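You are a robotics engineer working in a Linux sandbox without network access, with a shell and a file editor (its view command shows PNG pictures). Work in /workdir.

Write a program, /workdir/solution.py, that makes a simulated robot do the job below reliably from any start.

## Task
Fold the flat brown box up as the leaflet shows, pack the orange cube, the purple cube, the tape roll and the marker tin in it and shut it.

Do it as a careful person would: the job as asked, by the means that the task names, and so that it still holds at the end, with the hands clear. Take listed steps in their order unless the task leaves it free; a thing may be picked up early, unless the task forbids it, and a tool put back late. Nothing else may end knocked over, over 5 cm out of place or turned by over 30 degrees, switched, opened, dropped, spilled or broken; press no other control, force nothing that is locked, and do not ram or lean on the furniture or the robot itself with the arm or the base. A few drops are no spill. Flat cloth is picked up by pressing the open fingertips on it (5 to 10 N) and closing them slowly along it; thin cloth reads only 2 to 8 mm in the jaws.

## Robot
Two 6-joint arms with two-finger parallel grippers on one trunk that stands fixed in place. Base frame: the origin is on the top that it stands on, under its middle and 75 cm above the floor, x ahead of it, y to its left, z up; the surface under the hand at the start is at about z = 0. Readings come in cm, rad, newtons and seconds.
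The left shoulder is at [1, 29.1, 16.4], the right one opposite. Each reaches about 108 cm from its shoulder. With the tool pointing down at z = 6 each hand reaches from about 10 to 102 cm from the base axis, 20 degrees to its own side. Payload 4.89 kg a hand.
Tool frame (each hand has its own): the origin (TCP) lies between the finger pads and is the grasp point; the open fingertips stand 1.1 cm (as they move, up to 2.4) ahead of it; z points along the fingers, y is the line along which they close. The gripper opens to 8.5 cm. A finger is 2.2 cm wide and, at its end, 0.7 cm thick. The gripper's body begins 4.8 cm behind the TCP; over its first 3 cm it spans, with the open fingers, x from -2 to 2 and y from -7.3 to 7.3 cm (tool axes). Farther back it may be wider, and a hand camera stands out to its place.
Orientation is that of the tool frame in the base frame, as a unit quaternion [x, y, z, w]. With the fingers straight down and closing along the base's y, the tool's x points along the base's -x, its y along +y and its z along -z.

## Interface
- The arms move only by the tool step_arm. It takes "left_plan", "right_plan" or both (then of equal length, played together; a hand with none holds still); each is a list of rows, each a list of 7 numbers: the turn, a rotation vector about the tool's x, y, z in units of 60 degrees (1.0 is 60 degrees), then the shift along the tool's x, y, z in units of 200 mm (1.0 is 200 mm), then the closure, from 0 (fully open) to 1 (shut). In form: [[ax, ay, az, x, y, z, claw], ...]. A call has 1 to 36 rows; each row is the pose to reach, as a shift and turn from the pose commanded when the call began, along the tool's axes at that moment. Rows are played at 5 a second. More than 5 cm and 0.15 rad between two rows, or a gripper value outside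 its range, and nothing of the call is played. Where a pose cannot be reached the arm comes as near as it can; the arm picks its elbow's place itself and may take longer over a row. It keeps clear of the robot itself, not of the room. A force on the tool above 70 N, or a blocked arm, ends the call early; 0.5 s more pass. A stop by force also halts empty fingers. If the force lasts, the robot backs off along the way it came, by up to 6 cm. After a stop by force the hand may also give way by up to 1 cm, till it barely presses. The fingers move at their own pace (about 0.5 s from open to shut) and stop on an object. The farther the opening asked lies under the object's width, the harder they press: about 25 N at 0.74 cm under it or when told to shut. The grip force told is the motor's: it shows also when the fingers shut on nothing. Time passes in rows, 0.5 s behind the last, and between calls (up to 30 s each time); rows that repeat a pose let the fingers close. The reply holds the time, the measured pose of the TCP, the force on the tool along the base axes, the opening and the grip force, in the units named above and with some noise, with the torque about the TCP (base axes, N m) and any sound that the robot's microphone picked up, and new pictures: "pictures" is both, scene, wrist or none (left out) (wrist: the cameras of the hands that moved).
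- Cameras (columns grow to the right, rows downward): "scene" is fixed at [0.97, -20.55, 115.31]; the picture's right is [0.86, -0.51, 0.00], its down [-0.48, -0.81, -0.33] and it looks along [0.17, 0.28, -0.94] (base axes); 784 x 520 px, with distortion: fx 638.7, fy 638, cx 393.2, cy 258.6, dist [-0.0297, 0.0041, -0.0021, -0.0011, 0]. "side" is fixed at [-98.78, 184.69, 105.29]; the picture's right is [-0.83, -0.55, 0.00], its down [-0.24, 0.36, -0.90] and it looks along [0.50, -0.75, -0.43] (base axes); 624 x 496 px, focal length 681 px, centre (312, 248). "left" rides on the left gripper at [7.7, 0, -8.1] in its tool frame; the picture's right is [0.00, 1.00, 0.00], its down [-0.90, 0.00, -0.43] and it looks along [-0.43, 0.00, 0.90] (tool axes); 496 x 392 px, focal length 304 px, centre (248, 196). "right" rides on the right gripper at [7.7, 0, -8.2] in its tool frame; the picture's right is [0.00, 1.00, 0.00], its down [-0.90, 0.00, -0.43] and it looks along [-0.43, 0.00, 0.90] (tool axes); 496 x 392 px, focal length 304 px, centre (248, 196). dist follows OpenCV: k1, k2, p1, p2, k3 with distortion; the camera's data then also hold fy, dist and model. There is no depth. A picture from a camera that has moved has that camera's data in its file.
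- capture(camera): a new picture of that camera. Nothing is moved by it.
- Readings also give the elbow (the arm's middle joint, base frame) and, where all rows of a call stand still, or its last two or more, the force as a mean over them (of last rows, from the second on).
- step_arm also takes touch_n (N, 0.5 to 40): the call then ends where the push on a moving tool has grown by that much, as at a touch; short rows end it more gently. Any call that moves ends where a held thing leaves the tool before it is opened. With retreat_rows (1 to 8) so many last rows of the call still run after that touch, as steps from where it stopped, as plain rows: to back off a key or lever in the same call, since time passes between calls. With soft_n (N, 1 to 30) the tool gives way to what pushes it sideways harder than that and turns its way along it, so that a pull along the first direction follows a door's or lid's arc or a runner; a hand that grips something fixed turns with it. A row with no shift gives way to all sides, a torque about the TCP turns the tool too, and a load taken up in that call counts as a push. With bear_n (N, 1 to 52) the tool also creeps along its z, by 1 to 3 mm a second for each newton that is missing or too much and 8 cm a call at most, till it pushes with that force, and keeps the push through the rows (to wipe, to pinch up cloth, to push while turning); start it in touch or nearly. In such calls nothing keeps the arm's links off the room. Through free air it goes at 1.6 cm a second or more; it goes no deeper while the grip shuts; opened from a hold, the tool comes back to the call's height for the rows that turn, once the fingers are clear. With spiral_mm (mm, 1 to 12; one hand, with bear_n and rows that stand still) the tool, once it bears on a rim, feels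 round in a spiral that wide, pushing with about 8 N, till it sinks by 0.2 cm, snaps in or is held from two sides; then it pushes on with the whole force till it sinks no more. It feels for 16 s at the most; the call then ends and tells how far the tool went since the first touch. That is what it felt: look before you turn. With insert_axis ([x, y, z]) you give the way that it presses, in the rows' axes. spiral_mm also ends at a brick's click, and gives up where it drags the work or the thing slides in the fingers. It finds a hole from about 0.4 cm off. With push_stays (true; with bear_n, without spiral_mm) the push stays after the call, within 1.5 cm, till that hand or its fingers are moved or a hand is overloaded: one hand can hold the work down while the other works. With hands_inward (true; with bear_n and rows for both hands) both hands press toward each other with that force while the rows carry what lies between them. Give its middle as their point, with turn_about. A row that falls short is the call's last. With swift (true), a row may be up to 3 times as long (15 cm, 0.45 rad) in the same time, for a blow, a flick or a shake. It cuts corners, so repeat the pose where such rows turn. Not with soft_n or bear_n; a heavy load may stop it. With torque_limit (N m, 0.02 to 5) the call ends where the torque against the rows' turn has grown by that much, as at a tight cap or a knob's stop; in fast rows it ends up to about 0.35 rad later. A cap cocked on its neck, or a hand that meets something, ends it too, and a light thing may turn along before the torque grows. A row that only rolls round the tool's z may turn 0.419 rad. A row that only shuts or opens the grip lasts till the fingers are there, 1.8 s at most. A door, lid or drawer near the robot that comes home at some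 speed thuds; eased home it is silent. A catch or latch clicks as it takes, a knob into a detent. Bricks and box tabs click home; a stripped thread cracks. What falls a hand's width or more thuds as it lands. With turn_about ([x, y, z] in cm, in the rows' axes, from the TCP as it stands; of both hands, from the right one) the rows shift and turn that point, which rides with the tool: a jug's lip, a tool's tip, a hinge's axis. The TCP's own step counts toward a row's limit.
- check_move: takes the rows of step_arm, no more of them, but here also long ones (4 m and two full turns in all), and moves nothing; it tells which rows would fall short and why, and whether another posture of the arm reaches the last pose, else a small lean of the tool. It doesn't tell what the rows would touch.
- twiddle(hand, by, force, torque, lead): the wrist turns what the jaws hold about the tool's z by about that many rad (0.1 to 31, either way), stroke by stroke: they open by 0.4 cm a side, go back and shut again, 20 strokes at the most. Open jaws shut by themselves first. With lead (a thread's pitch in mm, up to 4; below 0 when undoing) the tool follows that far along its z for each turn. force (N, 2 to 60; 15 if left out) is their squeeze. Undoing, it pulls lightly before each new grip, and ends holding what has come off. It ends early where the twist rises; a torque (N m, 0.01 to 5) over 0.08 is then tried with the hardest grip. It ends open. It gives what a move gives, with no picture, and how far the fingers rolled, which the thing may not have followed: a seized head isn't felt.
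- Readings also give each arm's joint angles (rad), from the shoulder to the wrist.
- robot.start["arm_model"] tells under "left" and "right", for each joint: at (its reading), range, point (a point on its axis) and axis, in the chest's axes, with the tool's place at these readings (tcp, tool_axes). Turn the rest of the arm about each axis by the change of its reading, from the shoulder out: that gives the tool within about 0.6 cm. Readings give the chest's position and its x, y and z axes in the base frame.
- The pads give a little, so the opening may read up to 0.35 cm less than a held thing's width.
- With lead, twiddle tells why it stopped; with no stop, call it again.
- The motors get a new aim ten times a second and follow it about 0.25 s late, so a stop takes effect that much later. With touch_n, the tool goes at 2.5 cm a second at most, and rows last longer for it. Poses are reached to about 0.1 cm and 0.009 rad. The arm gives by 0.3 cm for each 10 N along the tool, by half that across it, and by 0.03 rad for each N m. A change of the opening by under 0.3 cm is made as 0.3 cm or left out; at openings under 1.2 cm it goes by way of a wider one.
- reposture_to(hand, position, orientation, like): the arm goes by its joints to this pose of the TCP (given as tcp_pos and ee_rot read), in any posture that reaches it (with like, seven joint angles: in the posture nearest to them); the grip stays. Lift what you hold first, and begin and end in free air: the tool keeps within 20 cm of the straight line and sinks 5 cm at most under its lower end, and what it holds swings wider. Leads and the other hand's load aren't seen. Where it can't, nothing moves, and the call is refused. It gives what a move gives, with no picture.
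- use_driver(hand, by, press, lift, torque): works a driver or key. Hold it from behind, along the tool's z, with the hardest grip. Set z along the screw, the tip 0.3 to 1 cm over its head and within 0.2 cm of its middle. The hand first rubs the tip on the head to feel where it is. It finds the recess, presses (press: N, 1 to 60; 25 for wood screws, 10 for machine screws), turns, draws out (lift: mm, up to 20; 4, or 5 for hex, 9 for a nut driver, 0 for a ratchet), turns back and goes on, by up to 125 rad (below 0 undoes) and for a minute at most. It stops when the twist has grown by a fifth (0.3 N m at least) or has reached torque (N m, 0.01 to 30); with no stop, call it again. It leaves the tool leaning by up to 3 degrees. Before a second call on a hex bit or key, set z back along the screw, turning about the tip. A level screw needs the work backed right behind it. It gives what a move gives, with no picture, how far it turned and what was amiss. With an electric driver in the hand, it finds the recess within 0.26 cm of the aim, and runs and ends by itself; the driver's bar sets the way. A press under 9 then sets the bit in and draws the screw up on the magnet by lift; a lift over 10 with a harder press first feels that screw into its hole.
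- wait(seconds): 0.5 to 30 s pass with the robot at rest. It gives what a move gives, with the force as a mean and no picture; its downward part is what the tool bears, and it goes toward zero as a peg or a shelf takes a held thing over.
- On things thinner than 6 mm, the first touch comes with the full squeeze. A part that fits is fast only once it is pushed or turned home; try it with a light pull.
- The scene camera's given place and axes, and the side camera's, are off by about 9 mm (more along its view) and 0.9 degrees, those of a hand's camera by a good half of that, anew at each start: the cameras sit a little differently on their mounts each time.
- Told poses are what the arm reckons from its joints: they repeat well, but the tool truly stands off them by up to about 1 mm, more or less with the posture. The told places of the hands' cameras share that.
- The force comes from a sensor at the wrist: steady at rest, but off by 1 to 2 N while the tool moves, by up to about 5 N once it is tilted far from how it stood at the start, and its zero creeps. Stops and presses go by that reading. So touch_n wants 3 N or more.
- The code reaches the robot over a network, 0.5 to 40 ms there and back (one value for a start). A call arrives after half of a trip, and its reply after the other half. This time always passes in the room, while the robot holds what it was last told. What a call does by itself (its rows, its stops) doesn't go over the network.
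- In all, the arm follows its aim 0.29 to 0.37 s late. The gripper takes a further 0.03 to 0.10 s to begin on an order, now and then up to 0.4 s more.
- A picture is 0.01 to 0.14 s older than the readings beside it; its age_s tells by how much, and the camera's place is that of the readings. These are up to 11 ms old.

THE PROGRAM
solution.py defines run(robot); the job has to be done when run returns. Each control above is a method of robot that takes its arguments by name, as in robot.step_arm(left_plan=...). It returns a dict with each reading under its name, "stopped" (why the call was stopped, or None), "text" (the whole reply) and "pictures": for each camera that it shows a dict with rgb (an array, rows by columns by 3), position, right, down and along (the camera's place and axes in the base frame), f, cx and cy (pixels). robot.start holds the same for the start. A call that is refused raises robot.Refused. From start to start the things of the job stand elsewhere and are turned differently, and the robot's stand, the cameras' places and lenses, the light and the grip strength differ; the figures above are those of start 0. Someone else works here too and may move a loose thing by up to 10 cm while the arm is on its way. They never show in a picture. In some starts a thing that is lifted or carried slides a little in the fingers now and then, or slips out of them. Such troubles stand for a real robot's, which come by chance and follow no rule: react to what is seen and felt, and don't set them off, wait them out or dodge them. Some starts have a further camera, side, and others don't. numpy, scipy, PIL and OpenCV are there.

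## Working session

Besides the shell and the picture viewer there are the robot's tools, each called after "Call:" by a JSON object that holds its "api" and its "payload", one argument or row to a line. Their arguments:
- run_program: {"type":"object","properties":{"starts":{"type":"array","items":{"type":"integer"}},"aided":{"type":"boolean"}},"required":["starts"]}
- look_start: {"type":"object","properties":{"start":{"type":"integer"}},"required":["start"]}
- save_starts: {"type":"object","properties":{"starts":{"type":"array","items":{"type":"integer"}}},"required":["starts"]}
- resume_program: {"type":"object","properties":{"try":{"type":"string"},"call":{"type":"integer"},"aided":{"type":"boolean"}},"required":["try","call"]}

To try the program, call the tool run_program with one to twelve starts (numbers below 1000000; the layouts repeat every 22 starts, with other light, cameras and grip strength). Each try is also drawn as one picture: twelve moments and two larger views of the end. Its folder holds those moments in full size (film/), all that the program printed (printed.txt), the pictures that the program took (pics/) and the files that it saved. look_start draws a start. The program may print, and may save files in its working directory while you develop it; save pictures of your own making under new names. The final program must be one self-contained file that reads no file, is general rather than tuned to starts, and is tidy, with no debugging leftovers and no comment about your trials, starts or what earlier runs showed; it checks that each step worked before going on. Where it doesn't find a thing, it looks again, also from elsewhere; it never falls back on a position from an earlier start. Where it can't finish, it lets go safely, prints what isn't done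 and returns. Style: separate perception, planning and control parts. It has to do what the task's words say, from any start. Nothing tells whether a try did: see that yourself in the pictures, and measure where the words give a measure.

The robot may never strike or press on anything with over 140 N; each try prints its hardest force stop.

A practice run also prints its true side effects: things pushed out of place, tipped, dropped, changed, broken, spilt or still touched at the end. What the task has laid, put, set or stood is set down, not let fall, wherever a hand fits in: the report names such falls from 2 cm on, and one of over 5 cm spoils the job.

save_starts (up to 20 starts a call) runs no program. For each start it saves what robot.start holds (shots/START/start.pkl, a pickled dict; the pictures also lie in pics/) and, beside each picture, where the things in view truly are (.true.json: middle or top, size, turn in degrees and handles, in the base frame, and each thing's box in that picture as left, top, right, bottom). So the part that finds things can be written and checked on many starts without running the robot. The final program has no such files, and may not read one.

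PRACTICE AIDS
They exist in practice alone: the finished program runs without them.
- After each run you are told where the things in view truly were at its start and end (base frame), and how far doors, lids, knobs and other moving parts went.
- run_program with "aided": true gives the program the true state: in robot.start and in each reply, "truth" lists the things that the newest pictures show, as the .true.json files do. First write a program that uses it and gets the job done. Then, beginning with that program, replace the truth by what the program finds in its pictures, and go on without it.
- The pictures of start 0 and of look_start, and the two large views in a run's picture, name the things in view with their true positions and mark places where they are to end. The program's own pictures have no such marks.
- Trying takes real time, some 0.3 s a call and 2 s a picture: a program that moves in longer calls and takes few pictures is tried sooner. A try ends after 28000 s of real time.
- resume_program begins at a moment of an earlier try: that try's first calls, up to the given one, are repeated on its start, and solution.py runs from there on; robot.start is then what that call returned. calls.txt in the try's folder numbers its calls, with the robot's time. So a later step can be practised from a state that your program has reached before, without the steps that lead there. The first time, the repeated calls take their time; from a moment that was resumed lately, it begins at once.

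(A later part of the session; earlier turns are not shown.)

```bash
cd /workdir && cat src/40_strokes.py
```

```text
# ======================================================================================
# Planning: the strokes that fold the box, in the box's frame
# ======================================================================================
# A role is one hand's share in a stroke: alternative rows of key poses, each with its room toward
# the box and its cost. A helper's `beside` names the worker's key poses that it has to keep clear of.
# A role that `presses` needs the table under its last pose. A variant's `errand` holds the balls of an arm
# that is busy elsewhere on the table, and that the box must leave room for.
Role = namedtuple("Role", "poses claw rooms costs beside presses", defaults=[False])
Variant = namedtuple("Variant", "offset work helps hands errand", defaults=[HANDS, None])
Stroke = namedtuple("Stroke", "name variants points tall")
Flap = namedtuple("Flap", "crease outward length offsets pins")  # pins: along the crease and behind it

SIGN = {"right": 1.0, "left": -1.0}
FLAPS = {"right side": Flap(9.4 * X, X, 5.0, (0, -5, 5), [(0, 16), (-5, 16), (5, 16)]),
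         "left side": Flap(-9.4 * X, -X, 5.0, (0, -5, 5), [(0, 16), (-5, 16), (5, 16)]),
         "inner": Flap(-15.2 * Y, -Y, 5.15, (0,), [(0, 18.5), (0, 22)]),
         "flap": Flap(33.7 * Y, Y, 4.0, (0, -5, 5), [(0, 15), (-6, 15), (6, 15), (-6, 11), (6, 11)])}
PEAKS = {"side": 152, "ear": 145, "inner": 115, "flap": 112, "wing": 155}  # card springs back by about 0.4
HELD = {"back": 47, "lid": 28, "flap": 172}  # the creases while a hand holds the lid
LET_GO = {"back": 43, "lid": 23, "flap": 104}
LID_PANELS = ("lid", "flap", "right wing", "left wing")
WALL_CLAW = claw_for(3.4)
FINGER = 0.63  # from the tool's axis to the outer face of the shut fingers
RIM_Y, RIM_Z = -9.55, 5.3
FLOOR_PINS = [(0, -3, CARD), (0, -5.5, CARD), (-5, -4, CARD), (5, -4, CARD)]
SLOTS = np.array([(x, y, CARD) for y in (-3.6, 3.8) for x in (-3.8, 3.8)])
RIDING_WIDTH = 6.4
LID_GRIP = 14.8  # how far from its crease the fingertips hold the lid
# Taking the lid: its slope, the fingertip's depth under its edge, the wrist's lean, and the fingers' opening.
SQUEEZING = [(120, 0.8, 25, 3.0), (108, 0.8, 12, 3.0), (98, 1.0, 0, 3.0), (92, 1.5, 0, 2.8), (90, 2.1, 0, 2.4),
             (90, 2.9, 0, 1.6), (90, 18.7 - LID_GRIP, 0, 1.1), (89.7, 18.7 - LID_GRIP, 0, 1.0)]


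def orientations(facings, leans=(), towards=(), cost=1.0):
    """Orientations with their costs."""
    tilts = [(0, 0)] + list(product(leans, towards))
    return [(upright(facing, lean, toward), cost * lean / 20) for lean, toward in tilts for facing in facings]


PIN_TURNS = orientations(range(0, 360, 45), (12, 24), range(0, 360, 45), 0.5)


def make_role(rows, claw=1.0, beside=None, shapes=(), touching=()):
    """A role from pairs of key poses and cost. Those that would hit the box in one of `shapes` are left out."""
    poses, costs = np.array([poses for poses, _ in rows]), np.array([cost for _, cost in rows])
    blocks = [block for angles in shapes for name, block in raised_blocks(angles).items() if name not in touching]
    gaps = (blocks_distance(gripper_balls(poses, claw), blocks) - RADII[GRIPPER]).min(-1)
    rooms = gaps.min(-1) + 1.2
    free = (rooms > 0) & (gaps[:, 0] > 0.3)
    return Role(poses[free], claw, rooms[free], costs[free], beside)


def tips_at(points, R, claw=1.0):
    return [at_tip(point, R, claw) for point in points]


def pin_role(points, shapes, beside, touching=(), turns=PIN_TURNS):
    """Pressing on the box with the shut fingers."""
    rows = [(tips_at([np.add(p, 7 * Z), p], R), cost) for p in points for R, cost in turns]
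    return make_role(rows, 1.0, beside, shapes, touching)._replace(presses=True)


def tall_blocks(shapes):
    return [(T, half) for angles in shapes for T, half in raised_blocks(angles).values() if T[2, 3] > 7.0]


def make_stroke(name, variants, shapes, sway=(np.eye(4),)):
    """`shapes` are the crease angles that the box goes through, `sway` the ways it may shift meanwhile."""
    points = np.concatenate([apply(T, box_points(angles)) for angles in shapes for T in sway])
    return Stroke(name, variants, points, tall_blocks(shapes))


def flap_point(flap, offset, out, z):
    """The place `out` beyond a flap's crease and `offset` along it."""
    return flap.crease + np.cross(Z, flap.outward) * offset + flap.outward * out + Z * z


def pressing_point(flap, offset, deg):
    """Where the shut fingertips hold a flap folded by this angle."""
    reach, (cos, sin, _) = flap.length - 1.0, heading(deg)
    return flap_point(flap, offset, reach * cos + CARD / 2 * sin + FINGER, reach * sin + CARD / 2 * (1 - cos))


def flap_stroke(name, angles):
    """Lifts a flat flap by its edge and folds it over. The inner wall then draws the front wall up."""
    flap, peak = FLAPS[name], PEAKS[name.split()[-1]]
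    along = np.degrees(np.arctan2(*flap.outward[1::-1])) + np.array([90, -90])
    shapes = [{**angles, name: deg} for deg in (0, 15, 60, 100, peak)]
    shapes += [{**angles, "front": deg} for deg in (15, 45, 90) if name == "inner"]
    variants = []
    for offset in flap.offsets:
        tips = [flap_point(flap, offset, flap.length + 1.5, z) for z in (8, 0)] + [pressing_point(flap, offset, peak)]
        tips += [flap_point(flap, offset, 3.0, flap.length + 4.0)] + [(0, -11, 13), (0, -9.9, 8)] * (name == "inner")
        work = make_role([(tips_at(tips, R), cost + abs(offset) / 20) for R, cost in orientations(along, (10,), along, 2)])
        pins = [flap_point(flap, at, -back, CARD) for at, back in flap.pins if at == offset or name == "flap"]
        variants.append(Variant(offset, work, [pin_role(pins, shapes, range(len(tips)))]))
    return make_stroke(name, variants, shapes)


def ear_signs(name):
    return SIGN[name.split()[0]], 1.0 if "back" in name else -1.0


def ear_path(name, angles, R, count):
    """The fingertips' way round an ear's crease, from outside the side wall."""
    (sx, sy), radius, peak = ear_signs(name), 4.6, PEAKS["ear"]
    crease_x = 9.4 + 3.0 * heading(angles[PANELS[name].parent])[0]
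    normal = heading(peak) * [sx, sy, 0]
    half = 1.1 * abs(normal @ R[:, 0]) + FINGER * abs(normal @ R[:, 1]) + CARD / 2 + 2.2 * max(normal @ R[:, 2], 0)
    sweep = np.radians(np.linspace(-35, peak - np.degrees(np.arcsin(half / radius)), count))
    return np.column_stack([sx * (crease_x - radius * np.sin(sweep)), sy * (9.55 + radius * np.cos(sweep)),
                            np.full(count, 2.0)])


def ear_stroke(name, angles):
    """Sweeps an ear inward. The wrist may only lean outward: fingers that overhang the ear would jam it."""
    sx, sy = ear_signs(name)
    shapes = [{**angles, name: deg} for deg in (0, 45, 90)]
    rows, outward = [], np.degrees(np.arctan2(sy, sx))
    for R, cost in orientations(range(0, 360, 45), (9, 20), outward + np.array([-45, 0, 45]), 2):
        tips = ear_path(name, angles, R, 3)
        rows.append((tips_at([tips[0] + 7 * Z, *tips, tips[1] + 6 * Z], R), cost))
    pins = [(x * sx, y * sy, CARD) for x, y in [(-5, 0), (0, -5), (5, -5), (-5, -5)]]
    return make_stroke(name, [Variant(0, make_role(rows), [pin_role(pins, shapes, range(5))])], shapes)


def roll_stroke(name, angles):
    """Rolls the inner wall over the ears and pinches it, while the other hand presses its tabs home."""
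    shapes = [angles, {**angles, "front": 90, "inner": 30}]
    variants = []
    for x in (5, -5):
        tips = [(x, -19, 12), (x, -17, 7.5), (x, -6.8, 5.8), (x, RIM_Y, 2.0)]
        work = make_role([(tips_at(tips, R), cost) for R, cost in orientations((0, 180), (10,), (0, 180), 2)], 0.6)
        pin = pin_role([(-0.6 * x, 5, CARD), (-x, 3, CARD)], shapes, (0, 2, 3))
        press = pin_role([(-1.2 * x, RIM_Y, RIM_Z)], (), (3,), turns=orientations(range(0, 360, 45), (10,), (0, 180), 2))
        variants.append(Variant(x, work, [pin, press]))
    return make_stroke(name, variants, shapes)


def stands_up(angles):
    return angles["back"] > 10


def behind_lid(angles, deg, depth):
    """A point just behind the lid, `depth` under its far edge, with the lid pushed from rest to this slope.
    A back wall that has been raised before takes its share of the turn."""
    back = angles["back"] + 0.45 * (deg - slope(angles)) * stands_up(angles)
    below = np.interp(deg, [75, 90], [0, 1]) * (heading(deg)[0] * Y + (heading(deg)[1] - 1) * Z) + Z
    edge = apply(panel_frame("lid", {"back": back, "lid": deg - back}), [0, 33.7, CARD / 2])
    return edge + 0.2 * Y - depth * below


def slope(angles):
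    """The lid's angle against the table."""
    return angles["back"] + angles["lid"]


def riding_pose(R, point, lean, width=RIDING_WIDTH):
    """The pose with the inner edge of the rear fingertip at a point and the wrist leaning back."""
    R, rear = turn(-X, lean) @ R, np.sign(R[1, 1])
    return at_tip(point + 0.35 * rear * R[:, 1], R, claw_for(width), rear)


def swing(angles):
    """The slope that the lid needs before the fingers can close over its flap."""
    return 120 if angles["flap"] < 85 else 92


def riding_way(angles):
    """The rear fingertip's places, and the leans, that swing the lid up."""
    start, end = slope(angles), swing(angles)
    degs, lifted = np.linspace(start, end, int(abs(end - start)) // 4 + 2), max(start, 40)
    first = np.interp(start, [0, 8, 30], [0.1, 1.0, 1.8])
    depths = np.interp(degs, [lifted, (lifted + end) / 2, end], [first, 1.2, 0.8])
    return np.array([behind_lid(angles, *both) for both in zip(degs, depths)]), np.interp(degs, [end - 40, end], [10, 25])


def squeezing_poses(R, x, angles):
    """The poses in which the fingers close over the flap of the lid that they have swung up."""
    return [riding_pose(R, behind_lid(angles, min(deg, swing(angles)), depth) + x * X, lean, width)
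            for deg, depth, lean, width in SQUEEZING]


def holding_pose(R, x, angles, lean):
    """The pose of a hand that took the upright lid with orientation R, `x` from its middle."""
    return at_tip(apply(panel_frame("lid", angles), [x, 15 + LID_GRIP, CARD]), turn(-X, lean) @ R)


def raising_pose(R, x, back, squeeze=0.0):
    """The hand leans against the lid's crease, which would otherwise give in place of the back wall's.
    The weaker its grip, the more it has to."""
    angles = {"back": back, "lid": 90 - back + np.interp(back, [0, 50, 82], [0, 2, 4])}
    return holding_pose(R, x, angles, np.interp(back, [30, 82], [0, np.interp(squeeze, [13, 32], [20, 14])]))


def lid_stroke(name, angles):
    """Swings the lid up, takes hold of it and stands the back wall up by it. A lid that has to be taken
    once more is taken in a way that lets the other hand fold the named wing on the spot."""
    slopes = [deg for deg in (10, 45, 105, 120) if slope(angles) < deg <= swing(angles)]
    shapes = [angles, {**angles, **HELD}] + [{**angles, "back": back, "lid": 90 - back} for back in (0, 90)]
    shapes += [{**angles, "lid": deg - angles["back"]} for deg in slopes]
    (points, leans), variants = riding_way(angles), []
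    keys = [(points[0] + [0, 3, 8], leans[0]), (points[0] + [0, 3, 0.5], leans[0])]
    keys += [(points[i], leans[i]) for i in (len(points) // 2, -1)]
    helps = [pin_role(FLOOR_PINS, shapes, (0, 3, 4, 5, 6, 7))]
    if stands_up(angles):
        helps.append(wing_role(name, {**angles, **HELD}))
    for x in (0, -2, 2):
        rows = [([riding_pose(R, point + x * X, lean) for point, lean in keys] + [squeezing_poses(R, x, angles)[2]]
                 + [raising_pose(R, x, 0), raising_pose(R, x, 82), holding_pose(R, x, HELD, 90 - slope(HELD))], cost + abs(x) / 3)
                for R, cost in orientations((0, 180), (10, 20), (0, 180), 0.6)]
        variants.append(Variant(x, make_role(rows, 0.5), helps))
    return make_stroke(name, variants, shapes)


FINGER_CORNERS = np.array([(x, side * y, z) for x in (-1.1, 1.1) for side in (-1, 1)
                           for y, z in ((FINGER, 0), (1.2, -0.7), (1.2, -1.6))])
HELD_AXES = turn(-X, 90 - slope(HELD))  # from the upright lid to the held one
HELD_GRIP = apply(panel_frame("lid", HELD), [0, 15 + LID_GRIP, CARD])


def wing_point(sign, R, deg):
    """Where the shut fingertips hold a wing of the held lid at an angle.
    Their inner corner bears on it far from its crease, where the push twists the lid least."""
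    along, normal = heading(-deg) * [sign, 1, 0], heading(90 - deg) * [sign, 1, 0]
    corners = FINGER_CORNERS @ R.T @ HELD_AXES
    bearing = np.exp(-corners @ (normal + np.interp(deg, [30, 90], [0.5, 0]) * along) / 0.2)
    reach = np.interp(deg, [45, 80, 115, 140], [3.3, 2.5, 2.5, 3.0]) - bearing @ (corners @ along) / bearing.sum()
    offset = [8.85 * sign, 0.15, -0.3] + reach * along + (CARD / 2 - (corners @ normal).min()) * normal
    return HELD_GRIP + HELD_AXES @ offset


def wing_role(name, angles):
    sign = SIGN[name.split()[0]]
    turns = orientations(range(0, 360, 45), (15, 30, 45), [270 + sign * deg for deg in (0, 40, 80, 110)], 0.4)
    turns = [(HELD_AXES @ R, cost) for R, cost in turns]
    paths = [([wing_point(sign, R, deg) for deg in (-25, 30, 90, PEAKS["wing"])], R, cost) for R, cost in turns]
    rows = [(tips_at([tips[0] + 6 * Z, *tips], R), cost) for tips, R, cost in paths]
    return make_role(rows, 1.0, (-1,), [angles], (name,))


def wing_stroke(name, angles, holder, hold):
    """Folds a wing while the other hand holds the lid in the pose `hold`. The box sways meanwhile."""
    variant = Variant(0, make_role([([hold], 0.0)]), [wing_role(name, angles)], (holder,))
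    return make_stroke(name, [variant], [angles, {**angles, **LET_GO}], [hinge(HELD_GRIP, Z, deg) for deg in (-4, 4)])


def grasp_poses(name, places, facings, lean):
    """Poses above and at a good in these places. The wrist leans about the line on which the fingers close."""
    good, (cos, sin, _) = GOODS[name], heading(abs(lean))
    depth = (good.height / 2 - 0.35 - 1.1 * sin) / cos
    turns = [upright(facing, lean, facing) for facing in facings]
    poses = np.array([at_tip(place + good.height / 2 * Z + depth * R[:, 2], R, claw_for(good.width))
                      for place in places for R in turns])
    return np.stack([shifted(poses, 9 * Z), poses], 1)


def pack_stroke(scene, name):
    """Sets a good down in the box. A variant's offset is the pair of poses in which its hand takes the good up."""
    good, lying, variants = GOODS[name], scene.goods[name], []
    around = replace(scene, goods={key: T for key, T in scene.goods.items() if key != name})
    slots = [slot for slot in SLOTS if goods_distance(slot, scene.packed) > good.radius + 0.5]
    for hand, lean in product(HANDS, (0, 12, -12, 22, -22)):
        picks = grasp_poses(name, [lying[:3, 3]], yaw_of(lying) + np.arange(0, 360, good.period), lean)
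        rooms, balls = arm_room(around, hand, picks, claw_for(good.width + 2.5))
        rooms, beside_box = rooms.min(1), np.nan_to_num((scene.box_distance(balls) - BULK).min((1, 2)))
        best = np.argmax(np.minimum(rooms, AMPLE) + np.clip(beside_box, -1, 1) - 99 * (rooms <= 0))
< truncated lines 268-341 >
...oke, variant, hand, bound):
    tall, work, best = [(scene.box @ T, half) for T, half in stroke.tall], variant.work, None
    rows, rooms, balls = role_options(scene, work, hand, tall, bound)
    helpers = []
    for role in variant.helps if len(rows) else ():
        helpers.append((role, *role_options(scene, role, other(hand), tall, bound)))
        if not len(helpers[-1][1]):
            return None
    for row, room, keys in list(zip(rows, rooms, balls))[:6]:
        cost, helps, leeway = work.costs[row], [], 0.0
        for role, help_rows, help_rooms, help_balls in helpers:
            if room - cost <= bound:
                break
            apart = np.min([ball_gaps(help_balls, GUARD, keys[key], GUARD).min(1) for key in role.beside], 0)
            both = np.minimum(apart, help_rooms)
            j = np.argmax(both - role.costs[help_rows] + 0.02 * np.minimum(apart, 8))
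            room, leeway = min(room, both[j]), max(leeway, role.costs[help_rows[j]])
            helps.append(role.poses[help_rows[j]])
        if len(helps) == len(helpers) and room - cost - leeway > bound:
            best = Plan(room - cost - leeway, room, stroke, hand, variant.offset, work.poses[row], helps)
            bound = best.score
    return best


def plan_stroke(scene, stroke, bound=-3.0):
    """The best choice of hands and poses for a stroke with the box where it lies; None if none beats `bound`."""
    best = None
    for variant in stroke.variants:
        if variant.errand is not None and (scene.box_distance(variant.errand) - BULK).min() < 0.3:
            continue
        for hand in variant.hands:
            best = plan_variant(scene, stroke, variant, hand, best.score if best else bound) or best
    return best


# ======================================================================================
# Planning: where the box has to lie, and how it gets there
# ======================================================================================
class Table:
    """The room around the box at every place of a lattice, and the cheapest ways there from where it lies.
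    `holding` names a hand that has to come along, and its pose on the box."""
    XS, YS, YAWS = np.arange(6.0, 47), np.arange(-32.0, 35), np.arange(-100.0, 101, 5)
    CELL, RIM, LEVELS = 0.5, 45.0, (0.0, 2 * CARD, 6.0)

    def __init__(self, scene, holding=None):
        xs, ys = (np.arange(a[0] - self.RIM, a[-1] + self.RIM, self.CELL) for a in (self.XS, self.YS))
        ground = np.stack([*np.meshgrid(xs, ys, indexing="ij"), np.full((len(xs), len(ys)), 0.5)], -1)
        self.scene, self.holding, self.corner, self.points = scene, holding, ground[0, 0, :2], box_points(scene.angles)
        tray = [] if scene.tray is None else [(scene.tray, np.array([*TRAY_SIZE / 2, 9]))]
        low = np.minimum(scene.furniture_distance(ground), blocks_distance(ground, tray)) - 0.5
        feet = rod_distance(ground, footprints(10.2 if self.points[:, 2].max() > 2 else 8.0))
        high = scene.furniture_distance(ground + self.LEVELS[2] * Z) - 0.5
        self.maps = np.array([low, np.minimum(low, feet), np.minimum(high, feet)], np.float32)

    def maps_for(self, points):
        """Pairs of distance map and points. High card passes over the tray. Flat card may lie under the robot's
        feet, as it does at the start, but the middle of the floor has to stay clear of them."""
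        points = np.concatenate([points, ring(4.0, 1.0, 12)])
        levels = np.digitize(points[:, 2], self.LEVELS[1:])
        return [(distances, np.unique((points[levels == k, :2] / self.CELL).round(), axis=0) * self.CELL)
                for k, distances in enumerate(self.maps)]

    def holder_room(self, places):
        if self.holding is None:
            return np.full(len(places), 99.0)
        (hand, hold), tall = self.holding, tall_blocks([self.scene.angles])
        return np.concatenate([arm_room(self.scene, hand, part @ hold, 1.0, [(part @ T, half) for T, half in tall])[0] - 0.7
                               for part in np.array_split(places, len(places) // 2000 + 1)])

    def room_at(self, places, points):
        rooms = []
        for distances, part in self.maps_for(points):
            cells = (apply_all(places, np.column_stack([part, 0 * part[:, 0]]))[..., :2] - self.corner) / self.CELL
            rooms.append(ndimage.map_coordinates(distances, np.moveaxis(cells, -1, 0), order=1, mode="nearest")
                         .min(-1, initial=99.0))
        return np.minimum.reduce([*rooms, self.holder_room(places)])

    def room_all_over(self, points):
        rooms = np.full((len(self.XS), len(self.YS), len(self.YAWS)), 99.0, np.float32)
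        for (distances, part), (k, yaw) in product(self.maps_for(points), enumerate(self.YAWS)):
            room = rooms[..., k].copy()
            for i, j in ((part @ turn(Z, yaw)[:2, :2].T + self.RIM) / self.CELL).round().astype(int):
                np.minimum(room, distances[i::2, j::2][:len(self.XS), :len(self.YS)], out=room)
            rooms[..., k] = room
        return rooms

    def place(self, node):
        return planar(self.XS[node[0]], self.YS[node[1]], self.YAWS[node[2]])

    def explore(self):
        """Finds the effort of sliding the box to each place. Narrow passages count many times over."""
        rooms, box = self.room_all_over(self.points), self.scene.box
        if self.holding is not None:
            rooms[rooms > -2] = np.minimum(rooms[rooms > -2], self.holder_room(np.array([*map(self.place, np.argwhere(rooms > -2))])))
        here = tuple(np.abs(axis - value).argmin() for axis, value in
                     zip((self.XS, self.YS, self.YAWS), (*box[:2, 3], yaw_of(box))))
        toll = np.where(rooms >= min(-0.7, rooms[here] - 0.4), 1 + np.maximum(2 - rooms, 0) ** 4, np.inf)
        number, links = np.arange(rooms.size).reshape(rooms.shape), []
        for step in list(product((1, 0, -1), repeat=3))[:13]:
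            a, b = (tuple(slice(max(-s * way, 0), n - max(s * way, 0)) for s, n in zip(step, rooms.shape)) for way in (1, -1))
            length = np.linalg.norm(np.multiply(step, (1, 1, 1.3))) * (toll[a] + toll[b]) / 2
            free = np.isfinite(length)
            links.append((length[free], number[a][free], number[b][free]))
        lengths, starts, ends = map(np.concatenate, zip(*links))
        graph = sparse.csr_matrix((lengths, (starts, ends)), (rooms.size,) * 2)
        effort, self.before = dijkstra(graph, False, number[here], return_predecessors=True)
        self.effort = effort.reshape(rooms.shape)

    def best_place(self, stroke, samples=150):
        """The reachable place where a stroke has most room for little effort: its node and the plan there."""
        rooms, rng = self.room_all_over(stroke.points), np.random.default_rng(0)
        penalty = 0.5 * np.maximum(2.0 - rooms, 0) + 0.01 * self.effort + 0.1 * np.maximum(12 - self.XS, 0)[:, None, None]
        penalty[rooms < 0.3] = np.inf
        nodes = np.argwhere(np.isfinite(penalty))
        nodes = nodes[rng.permutation(len(nodes))[:samples]]
        found, tried = [(-6.0, None, None)], set()

        def consider(node, bound):
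            node = tuple(np.clip(node, 0, np.array(rooms.shape) - 1))
            if node not in tried and bound + penalty[node] < AMPLE:
                tried.add(node)
                plan = plan_stroke(replace(self.scene, box=self.place(node)), stroke, bound + penalty[node])
                if plan and plan.score - penalty[node] > found[-1][0]:
                    found.append((plan.score - penalty[node], node, plan))
                    found.sort(key=lambda entry: -entry[0])

        for node in sorted(map(tuple, nodes), key=lambda node: penalty[node]):
            consider(node, found[0][0] - 0.7 * (found[0][0] < 1.0))
        for spread in np.linspace(3.0, 0.7, samples if len(found) > 1 else 0):
            node = found[rng.integers(min(len(found) - 1, int(spread + 0.5)))][1]
            consider(node + rng.normal(0, spread, 3).round().astype(int), found[0][0] + 0.05)
        return found[0]

    def best_of(self, strokes):
        """The best place for the first of some strokes that has a good one, or else for any."""
        best = (-9.0, None, None)
        for stroke in strokes:
            best = max(best, self.best_place(stroke), key=lambda entry: entry[0])
            if best[0] > 1.0:
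                break
        if best[2] is None or best[2].room < 0.2:
            best = max([best, self.best_place(strokes[0], 700)], key=lambda entry: entry[0])
        if best[2] is None or best[2].room < 0:
            raise Failed(f"there is no place with room for the {strokes[0].name}")
        return best

    def way_to(self, node):
        """Places, about 1 cm apart, from where the box lies to a node, straight wherever that is no tighter."""
        numbers = [np.ravel_multi_index(node, self.effort.shape)]
        while self.before[numbers[-1]] >= 0:
            numbers.append(self.before[numbers[-1]])
        stops = [self.scene.box] + [self.place(np.unravel_index(n, self.effort.shape)) for n in numbers[-2::-1] or numbers]
        rooms, way, i = np.minimum(self.room_at(np.array(stops), self.points), 2.0), [stops[0]], 0
        while i < len(stops) - 1:
            for j in range(len(stops) - 1, i, -1):
                distance, angle = gap(stops[i], stops[j])
                line = np.array([blend(stops[i], stops[j], s) for s in np.linspace(0, 1, int(distance + 15 * angle) + 2)])
                needed = np.interp(np.linspace(i, j, len(line)), range(len(rooms)), rooms) - 0.4
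                if j == i + 1 or (self.room_at(line, self.points) >= needed).all():
                    way, i = way + list(line[1:]), j
                    break
        return np.array(way)


def sliding_role(angles):
    """The grips by which the box can be slid: a pinch on a standing wall, or open fingers on the flat blank."""
    walls = [((9.4 * s, y), 90) for side, s in SIGN.items() if angles[side + " side"] > 55 for y in (-4, 0, 4)]
    walls += [((x, RIM_Y), 0) for x in (-4, 0, 4) if angles["rim"] > 70]
    rows = [(tips_at([(*spot, 10), (*spot, 2.8)], R), cost + 0.8 * (along == 0)) for spot, along in walls
            for R, cost in orientations((along, along + 180), (12, 24), (along, along + 180))]
    if rows:
        return make_role(rows, WALL_CLAW, None, [angles], [name for name in PANELS if name not in LID_PANELS])
    return make_role([(tips_at([(x, y, 7), (x, y, CARD)], R, 0.0), np.hypot(x, y - 7) / 8) for x in (-4, 0, 4)
                      for y in (-3, 2, 7, 12, 17) for R, _ in orientations(range(0, 360, 45))], 0.0)


def plan_slide(scene, way):
    """The hand and grip that take the box farthest along a way: the hand, its key poses, and how many places."""
    role, tall, best = sliding_role(scene.angles), tall_blocks([scene.angles]), (-99.0, None, None, 0)
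    for hand in HANDS:
        alive, rooms, last = np.arange(len(role.poses)), np.minimum(role.rooms, AMPLE), None
        for count, place in enumerate(way, 1):
            poses = place @ role.poses[alive]
            room = arm_room(scene, hand, poses, role.claw, [(place @ T, half) for T, half in tall])[0].min(1)
            roll = joints_for(hand, poses[:, 1])[:, 5]
            good = (room > 0.5) & (np.abs(roll - (roll if last is None else last)) < 1)
            alive, rooms, last = alive[good], np.minimum(rooms, room)[good], roll[good]
            if not len(alive):
                break
            scores = 0.25 * count + 2.0 * (count == len(way)) + rooms - role.costs[alive]
            if count > 1 and scores.max() > best[0]:
                best = (scores.max(), hand, role.poses[alive[scores.argmax()]], count)
    return best[1:] + (role.claw,)


# ======================================================================================
# Planning: where to look from
# ======================================================================================
CAMERA = np.array([7.7, 0, -8.1])
SIGHT = unit([-0.26, 0, 0.97])  # the middle of what the fingers leave free of the picture


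def stands_out(eyes, points, angles):
    """Which points have no part of the box, in this shape, before or behind them as seen from each eye."""
    covered = False
    for name, panel in PANELS.items():
        T = np.linalg.inv(panel_frame(name, angles) @ pose(CARD / 2 * Z))
        start, end = apply(T, eyes)[:, None], apply(T, points)
        hit = (start + (end - start) * start[..., 2:] / (start - end)[..., 2:])[..., :2]
        covered |= ((hit > panel.outline.min(0) - 0.3) & (hit < panel.outline.max(0) + 0.3)).all(-1)
    return ~covered


def telltale_area(box, eyes, shows, shapes):
    """The area by which the outlines of two shapes of the box differ as seen from each eye."""
    eyes, area = apply(np.linalg.inv(box), eyes), 0.0
    for (angles, others), (name, panel) in product((shapes, shapes[::-1]), PANELS.items()):
        frame, middle = panel_frame(name, angles), panel.outline.mean(0)
        if not np.allclose(frame, panel_frame(name, others), atol=0.1):
            points = apply(frame, edge_points(middle + 0.7 * (panel.outline - middle), 2.5, CARD / 2))
            facing = np.abs(unit(points - eyes[:, None]) @ frame[:3, 2])
            telling = stands_out(eyes, points, others) & shows(apply(box, points))
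            area += np.ptp(panel.outline, axis=0).prod() * (facing * telling).mean(1)
    return area


def plan_views(scene, hand, q, claw, neighbour, points, distances, shapes):
    """Poses from which a hand's camera sees the points and can tell the first of some shapes of the box
    from the others. They come best first, each with its merit."""
    turns = np.array([upright(facing, lean, facing + toward) for facing in range(0, 360, 30)
                      for lean, toward in ((0, 0), (15, 0), (18, 90), (18, 180), (18, 270))])
    middle = (points.min(0) + points.max(0)) / 2
    poses = np.array([pose(middle - R @ (CAMERA + distance * SIGHT), R) for R in turns for distance in distances])
    goals = joints_for(hand, poses)
    free = clearance(scene, hand, goals, claw, neighbour) > 2.0
    poses, goals = poses[free], goals[free]
    eyes, own = poses[:, :3, 3] + poses[:, :3, :3] @ CAMERA, balls_of(hand, goals, claw)

    def shows(points):
        rays = (points - eyes[:, None]) @ poses[:, :3, :3] @ turn(Y, -25.5)
        framed = (np.abs(rays[..., 0]) < 0.6 * rays[..., 2]) & (np.abs(rays[..., 1]) < 0.77 * rays[..., 2])
        return framed & ~hidden_by(eyes, points, own, RADII + 0.3) & ~hidden_by(eyes, points, neighbour, RADII + 0.8)

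    telling = 1.0
    for shape in shapes[1:]:
        telling = np.minimum(telling, 0.4 + telltale_area(scene.box, eyes, shows, (shapes[0], shape)) / 12)
    merit = telling * shows(points).mean(1) - 0.05 * np.linalg.norm(goals - q, axis=1)
    merit -= 0.004 * np.linalg.norm(eyes - middle, axis=1)
    return [(merit[i], hand, poses[i]) for i in np.argsort(-merit)]
```

```bash
cd /workdir && cat src/50_control.py; cat src/30_motion.py
```

```text
# ======================================================================================
# Control
# ======================================================================================
CEILING = 17.0  # goods are carried under this height where that can be done


class Arms:
    """Moves the hands by poses in the base frame and keeps track of what they were told."""
    MAX_ROWS = 36

    def __init__(self, robot):
        self.robot, self.reply = robot, robot.start
        self.aim = {hand: self.pose(hand) for hand in HANDS}
        self.claw = {hand: round(claw_for(self.width(hand)), 1) for hand in HANDS}
        self.pressing = {hand: 0.0 for hand in HANDS}
        self.carrying = {hand: False for hand in HANDS}
        self.clicks = 0

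    def note(self, reply):
        self.reply, self.clicks = reply, self.clicks + str(reply.get("heard")).count("click")

    def pose(self, hand):
        return pose(self.reply[hand + "_tcp_pos"], Rotation.from_quat(self.reply[hand + "_ee_rot"]).as_matrix())

    def joints(self, hand):
        return np.delete(self.reply[hand + "_joint angles"], 2)

    def force(self, hand):
        return np.array(self.reply[hand + "_contact_force"])

    def width(self, hand):
        return self.reply[hand + "_grip_width"]

    def tip(self, hand):
        return apply(self.pose(hand), [0, 0, tip_ahead(self.claw[hand])])

    def balls(self, hand):
        return balls_of(hand, self.joints(hand), claw_for(self.width(hand)))

    def squeeze(self, hand):
        return self.reply[hand + "_gripper_force"]

    def encode(self, hand, rows):
        moves = np.linalg.inv(self.aim[hand]) @ np.array([T for T, _ in rows])
        turns = Rotation.from_matrix(moves[:, :3, :3]).as_rotvec() / (np.pi / 3)
        return np.column_stack([turns, moves[:, :3, 3] / 20, [claw for _, claw in rows]]).tolist()

    def play(self, hand, rows, partner=(), **options):
        """Plays rows of (pose, claw), with as many `partner` rows for the other hand if they are given.
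        Returns whether a touch that was asked for ended them."""
        hitches = 0
        while rows:
            turned = [gap(self.aim[hand], T)[1] > 2.8 for T, _ in rows[:self.MAX_ROWS]] + [True]
            part = rows[:turned.index(True)]
            plans = {hand + "_plan": self.encode(hand, part)}
            if partner:
                plans[other(hand) + "_plan"] = self.encode(other(hand), partner[-len(rows):][:len(part)])
            try:
                self.note(self.robot.step_arm(**plans, **options))
            except self.robot.Refused as refusal:
                raise Failed(f"a move was refused ({refusal})") from None
            stopped = self.reply["stopped"] or "out of reach" * ("out of reach" in self.reply["text"])
            if stopped and "as much as was asked" not in stopped: print("STOP", stopped, self.joints("left"), self.joints("right"))
            row = re.search(r"row (\d+)", stopped)
            done = min(int(row[1]), len(part)) if row else len(part)
            self.aim[hand], self.claw[hand] = part[done - 1]
            if partner:
                self.aim[other(hand)] = partner[done - 1 - len(rows)][0]
            self.pressing[hand], rows = options.get("bear_n", 0.0), rows[done:]
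            if not stopped:
                continue
            self.aim[hand], hitches = self.pose(hand), hitches + 1
            if "as much as was asked" in stopped or ("touch_n" in options and "passed its limit" in stopped):
                return True
            if stopped == "out of reach":
                raise FellShort(f"the {hand} hand did not reach its pose")
            if "left the tool" not in stopped or self.carrying[hand] or hitches > 8:
                raise Failed(f"the {hand} hand's move ended early ({stopped})")
            rows, partner = self.bridge(self.aim[hand], self.claw[hand], *part[done - 1], 2.0) + rows, ()
        return False

    @staticmethod
    def bridge(start, start_claw, goal, claw, step):
        """The rows of a straight line, at most `step` cm each."""
        distance, angle = gap(start, goal)
        count = int(max(distance / step, angle / min(0.13, 0.06 * step + 0.02))) + 1
        return [(blend(start, goal, k / count), float(start_claw + (claw - start_claw) * k / count))
                for k in range(1, count + 1)]

    def follow(self, hand, poses, claw=None, step=4.0, settle=0, **options):
        """Goes through poses in straight lines and stands for `settle` rows."""
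        rows = [(self.aim[hand], self.claw[hand])]
        for target in zip(poses, np.broadcast_to(self.claw[hand] if claw is None else claw, len(poses))):
            rows += self.bridge(*rows[-1], *target, step)
        return self.play(hand, rows[1:] + rows[-1:] * settle, **options)

    def shift(self, hand, by, **options):
        return self.follow(hand, [shifted(self.aim[hand], by)], **options)

    def feel(self, hand, by, force=4.0, step=0.12):
        """Moves slowly until the hand touches something; returns whether it did."""
        return self.shift(hand, by, step=step, touch_n=force)

    def grip(self, hand, claw):
        self.play(hand, [(self.aim[hand], claw)] * 3)

    def wait(self, seconds):
        self.note(self.robot.wait(seconds=seconds))

    def press(self, hand, force):
        """Bears straight down on what is under the fingertips and keeps doing so while the other hand works.
        As the arm gives it also pushes sideways, so it then yields to that side."""
        options = dict(bear_n=force, push_stays=True, insert_axis=(-Z @ self.aim[hand][:3, :3]).tolist())
        self.play(hand, [(self.aim[hand], self.claw[hand])] * 10, **options)
        f0=self.force(hand); p0=self.pose(hand)[:3,3]
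        self.play(hand, [(shifted(self.aim[hand], 0.02 * self.force(hand) * [1, 1, 0]), self.claw[hand])] * 4, **options)
        print('   press',f0,self.force(hand),self.pose(hand)[:3,3]-p0)
        self.aim[hand] = self.pose(hand)

    def withdraw(self, hand, by):
        """Moves off from a contact, then takes the measured pose as the aim."""
        sunk = -0.035 * self.pressing[hand] * Z
        self.aim[hand] = shifted(self.aim[hand], sunk)
        with suppress(FellShort):
            self.shift(hand, np.asarray(by) - sunk, step=2.0)
        self.aim[hand] = self.pose(hand)

    def travel(self, scene, hand, goal, claw):
        """Takes a hand through free space to a pose, or to joint angles. Returns False if no way is free."""
        start, neighbour = self.joints(hand), self.balls(other(hand))
        end = goal if goal.ndim == 1 else joints_for(hand, goal)
        claws = {claw_for(self.width(hand))} if self.carrying[hand] else {self.claw[hand], claw}
        room_at = lambda q: np.min([clearance(scene, hand, q, c, neighbour) for c in claws], axis=0)
        low_room_at = lambda q: np.minimum(room_at(q), CEILING - tcp_for(hand, q)[..., 2, 3])
        rules = [(low_room_at, 2.0)] * self.carrying[hand] + [(room_at, 2.3), (room_at, 1.2)]
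        way = next(filter(None, (find_route(rule, start, end, margin) for rule, margin in rules if rule(end) > 0)), None)
        if way is None:
            return False
        dense = tcp_for(hand, np.concatenate([joint_line(a, b, 0.008) for a, b in zip(way, way[1:])]))
        self.aim[hand] = last = self.pose(hand)
        rows = []
        for k, T in enumerate(dense):
            distance, angle = gap(last, T)
            if distance > 3.0 or angle > 0.11 or k == len(dense) - 1:
                rows.append((T, claw))
                last = T
        try:
            self.play(hand, rows + rows[-1:])
        except FellShort:
            return False
        self.aim[hand] = self.pose(hand)
        return True


# ======================================================================================
# Planning: free space
# ======================================================================================
@dataclass
class Scene:
    """What is known of the things on the table."""
    box: np.ndarray = None
    angles: dict = field(default_factory=lambda: dict.fromkeys(PANELS, 0.0))
    leaflet: np.ndarray = None
    tray: np.ndarray = None
    clutter: Clutter = Clutter(GROUND[..., 0] > 32, 27.0)  # until the table has been seen
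    goods: dict = field(default_factory=dict)  # poses of those outside the box
    packed: dict = field(default_factory=dict)  # poses of those inside, in the box's frame

    def forget(self, name):
        self.goods.pop(name, None)
        self.packed.pop(name, None)

    def furniture_distance(self, points):
        """Distance to all things but the box."""
        distance = np.minimum(self.clutter.distance(points), goods_distance(points, self.goods))
        if self.tray is not None:
            distance = np.minimum(distance, tray_distance(points, self.tray))
        return distance if self.leaflet is None else np.minimum(distance, leaflet_distance(points, self.leaflet))

    def box_distance(self, points):
        """Distance to the raised panels of the box."""
        blocks = raised_blocks(self.angles).values() if self.box is not None else ()
        return blocks_distance(points, [(self.box @ T, half) for T, half in blocks])


def own_clearance(hand, q, balls):
    """How far an arm is from its joints' ends (1 cm for 0.015 rad), from itself, the other's foot and the post."""
    far, fore = GRIPPER | (PARTS == "wrist"), PARTS == "fore"
    room = np.minimum.reduce([
        np.minimum(q - JOINT_LOW, JOINT_HIGH - q).min(-1) / 0.015,
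        ball_gaps(balls[..., far, :], RADII[far], balls[..., HEAVY, :], GUARD[HEAVY] + 0.8),
        ball_gaps(balls[..., GRIPPER, :], RADII[GRIPPER], balls[..., fore, :], RADII[fore] + 0.5),
        ball_gaps(balls[..., 6:, :], GUARD[6:], FEET[other(hand)], GUARD[:3]),
        (rod_distance(balls[..., 6:, :], POST) - RADII[6:]).min(-1) - 0.5])
    return np.nan_to_num(room, nan=-99.0)


def clearance(scene, hand, q, claw, neighbour=None):
    """The least room around an arm at joint angles q. `neighbour` holds the other arm's balls."""
    balls = balls_of(hand, q, claw)
    moving = balls[..., 3:, :]
    solid = np.minimum.reduce([scene.box_distance(moving), scene.furniture_distance(moving), moving[..., 2] - CARD])
    room = np.minimum(own_clearance(hand, q, balls), (solid - BULK[3:]).min(-1))
    if neighbour is not None:
        room = np.minimum(room, ball_gaps(balls, GUARD, neighbour, GUARD))
    return np.nan_to_num(room, nan=-99.0)


def joint_line(a, b, step=0.04):
    return np.linspace(a, b, int(np.abs(b - a).max() / step) + 2)


def find_route(room_at, start, goal, margin, tries=400):
    """Joint-space corners of a free way from start to goal (two trees that grow toward each other).
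    The way keeps `margin` of room, less only near ends that have less. Returns None if there is none."""
    rng = np.random.default_rng(0)
    ends = np.array([start, goal])
    end_room = np.minimum(room_at(ends) - 0.25, margin)

    def free_part(a, b):
        line = joint_line(a, b)
        from_ends = np.linalg.norm(line[:, None] - ends, axis=-1)
        needed = np.minimum((end_room + 2.5 * from_ends).min(1), margin)
        blocked = np.flatnonzero(room_at(line) < needed)
        return (line, True) if len(blocked) == 0 else (line[:blocked[0]], False)

    if free_part(start, goal)[1]:
        return [start, goal]
    trees = [[[start]], [[goal]]]
    for k in range(tries):
        target = start + rng.uniform() * (goal - start) + rng.normal(0, 0.25 + 0.5 * k / tries, 6) * [1, 1, 1, 1, 0.6, 2]
        joined = []
        for tree in trees:
            branch = min(tree, key=lambda way: np.linalg.norm(way[-1] - target))
            line, whole = free_part(branch[-1], target)
            if len(line) > 2:
                tree.append(branch + [line[-1] if whole else line[-2]])
                target = tree[-1][-1]
            joined.append(tree[-1] if len(line) > 2 and (whole or not joined) else None)
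        if all(way is not None for way in joined):
            way = joined[0] + joined[1][-2::-1]
            way = way if way[0] is start else way[::-1]
            for _ in range(30):
                dense = np.concatenate([joint_line(a, b, 0.15)[:-1] for a, b in zip(way, way[1:])] + [[goal]])
                i, j = np.sort(rng.integers(len(dense), size=2))
                if j > i + 1 and free_part(dense[i], dense[j])[1]:
                    way = [*dense[:i + 1], *dense[j:]]
            return way
        trees.reverse()
    return None
```

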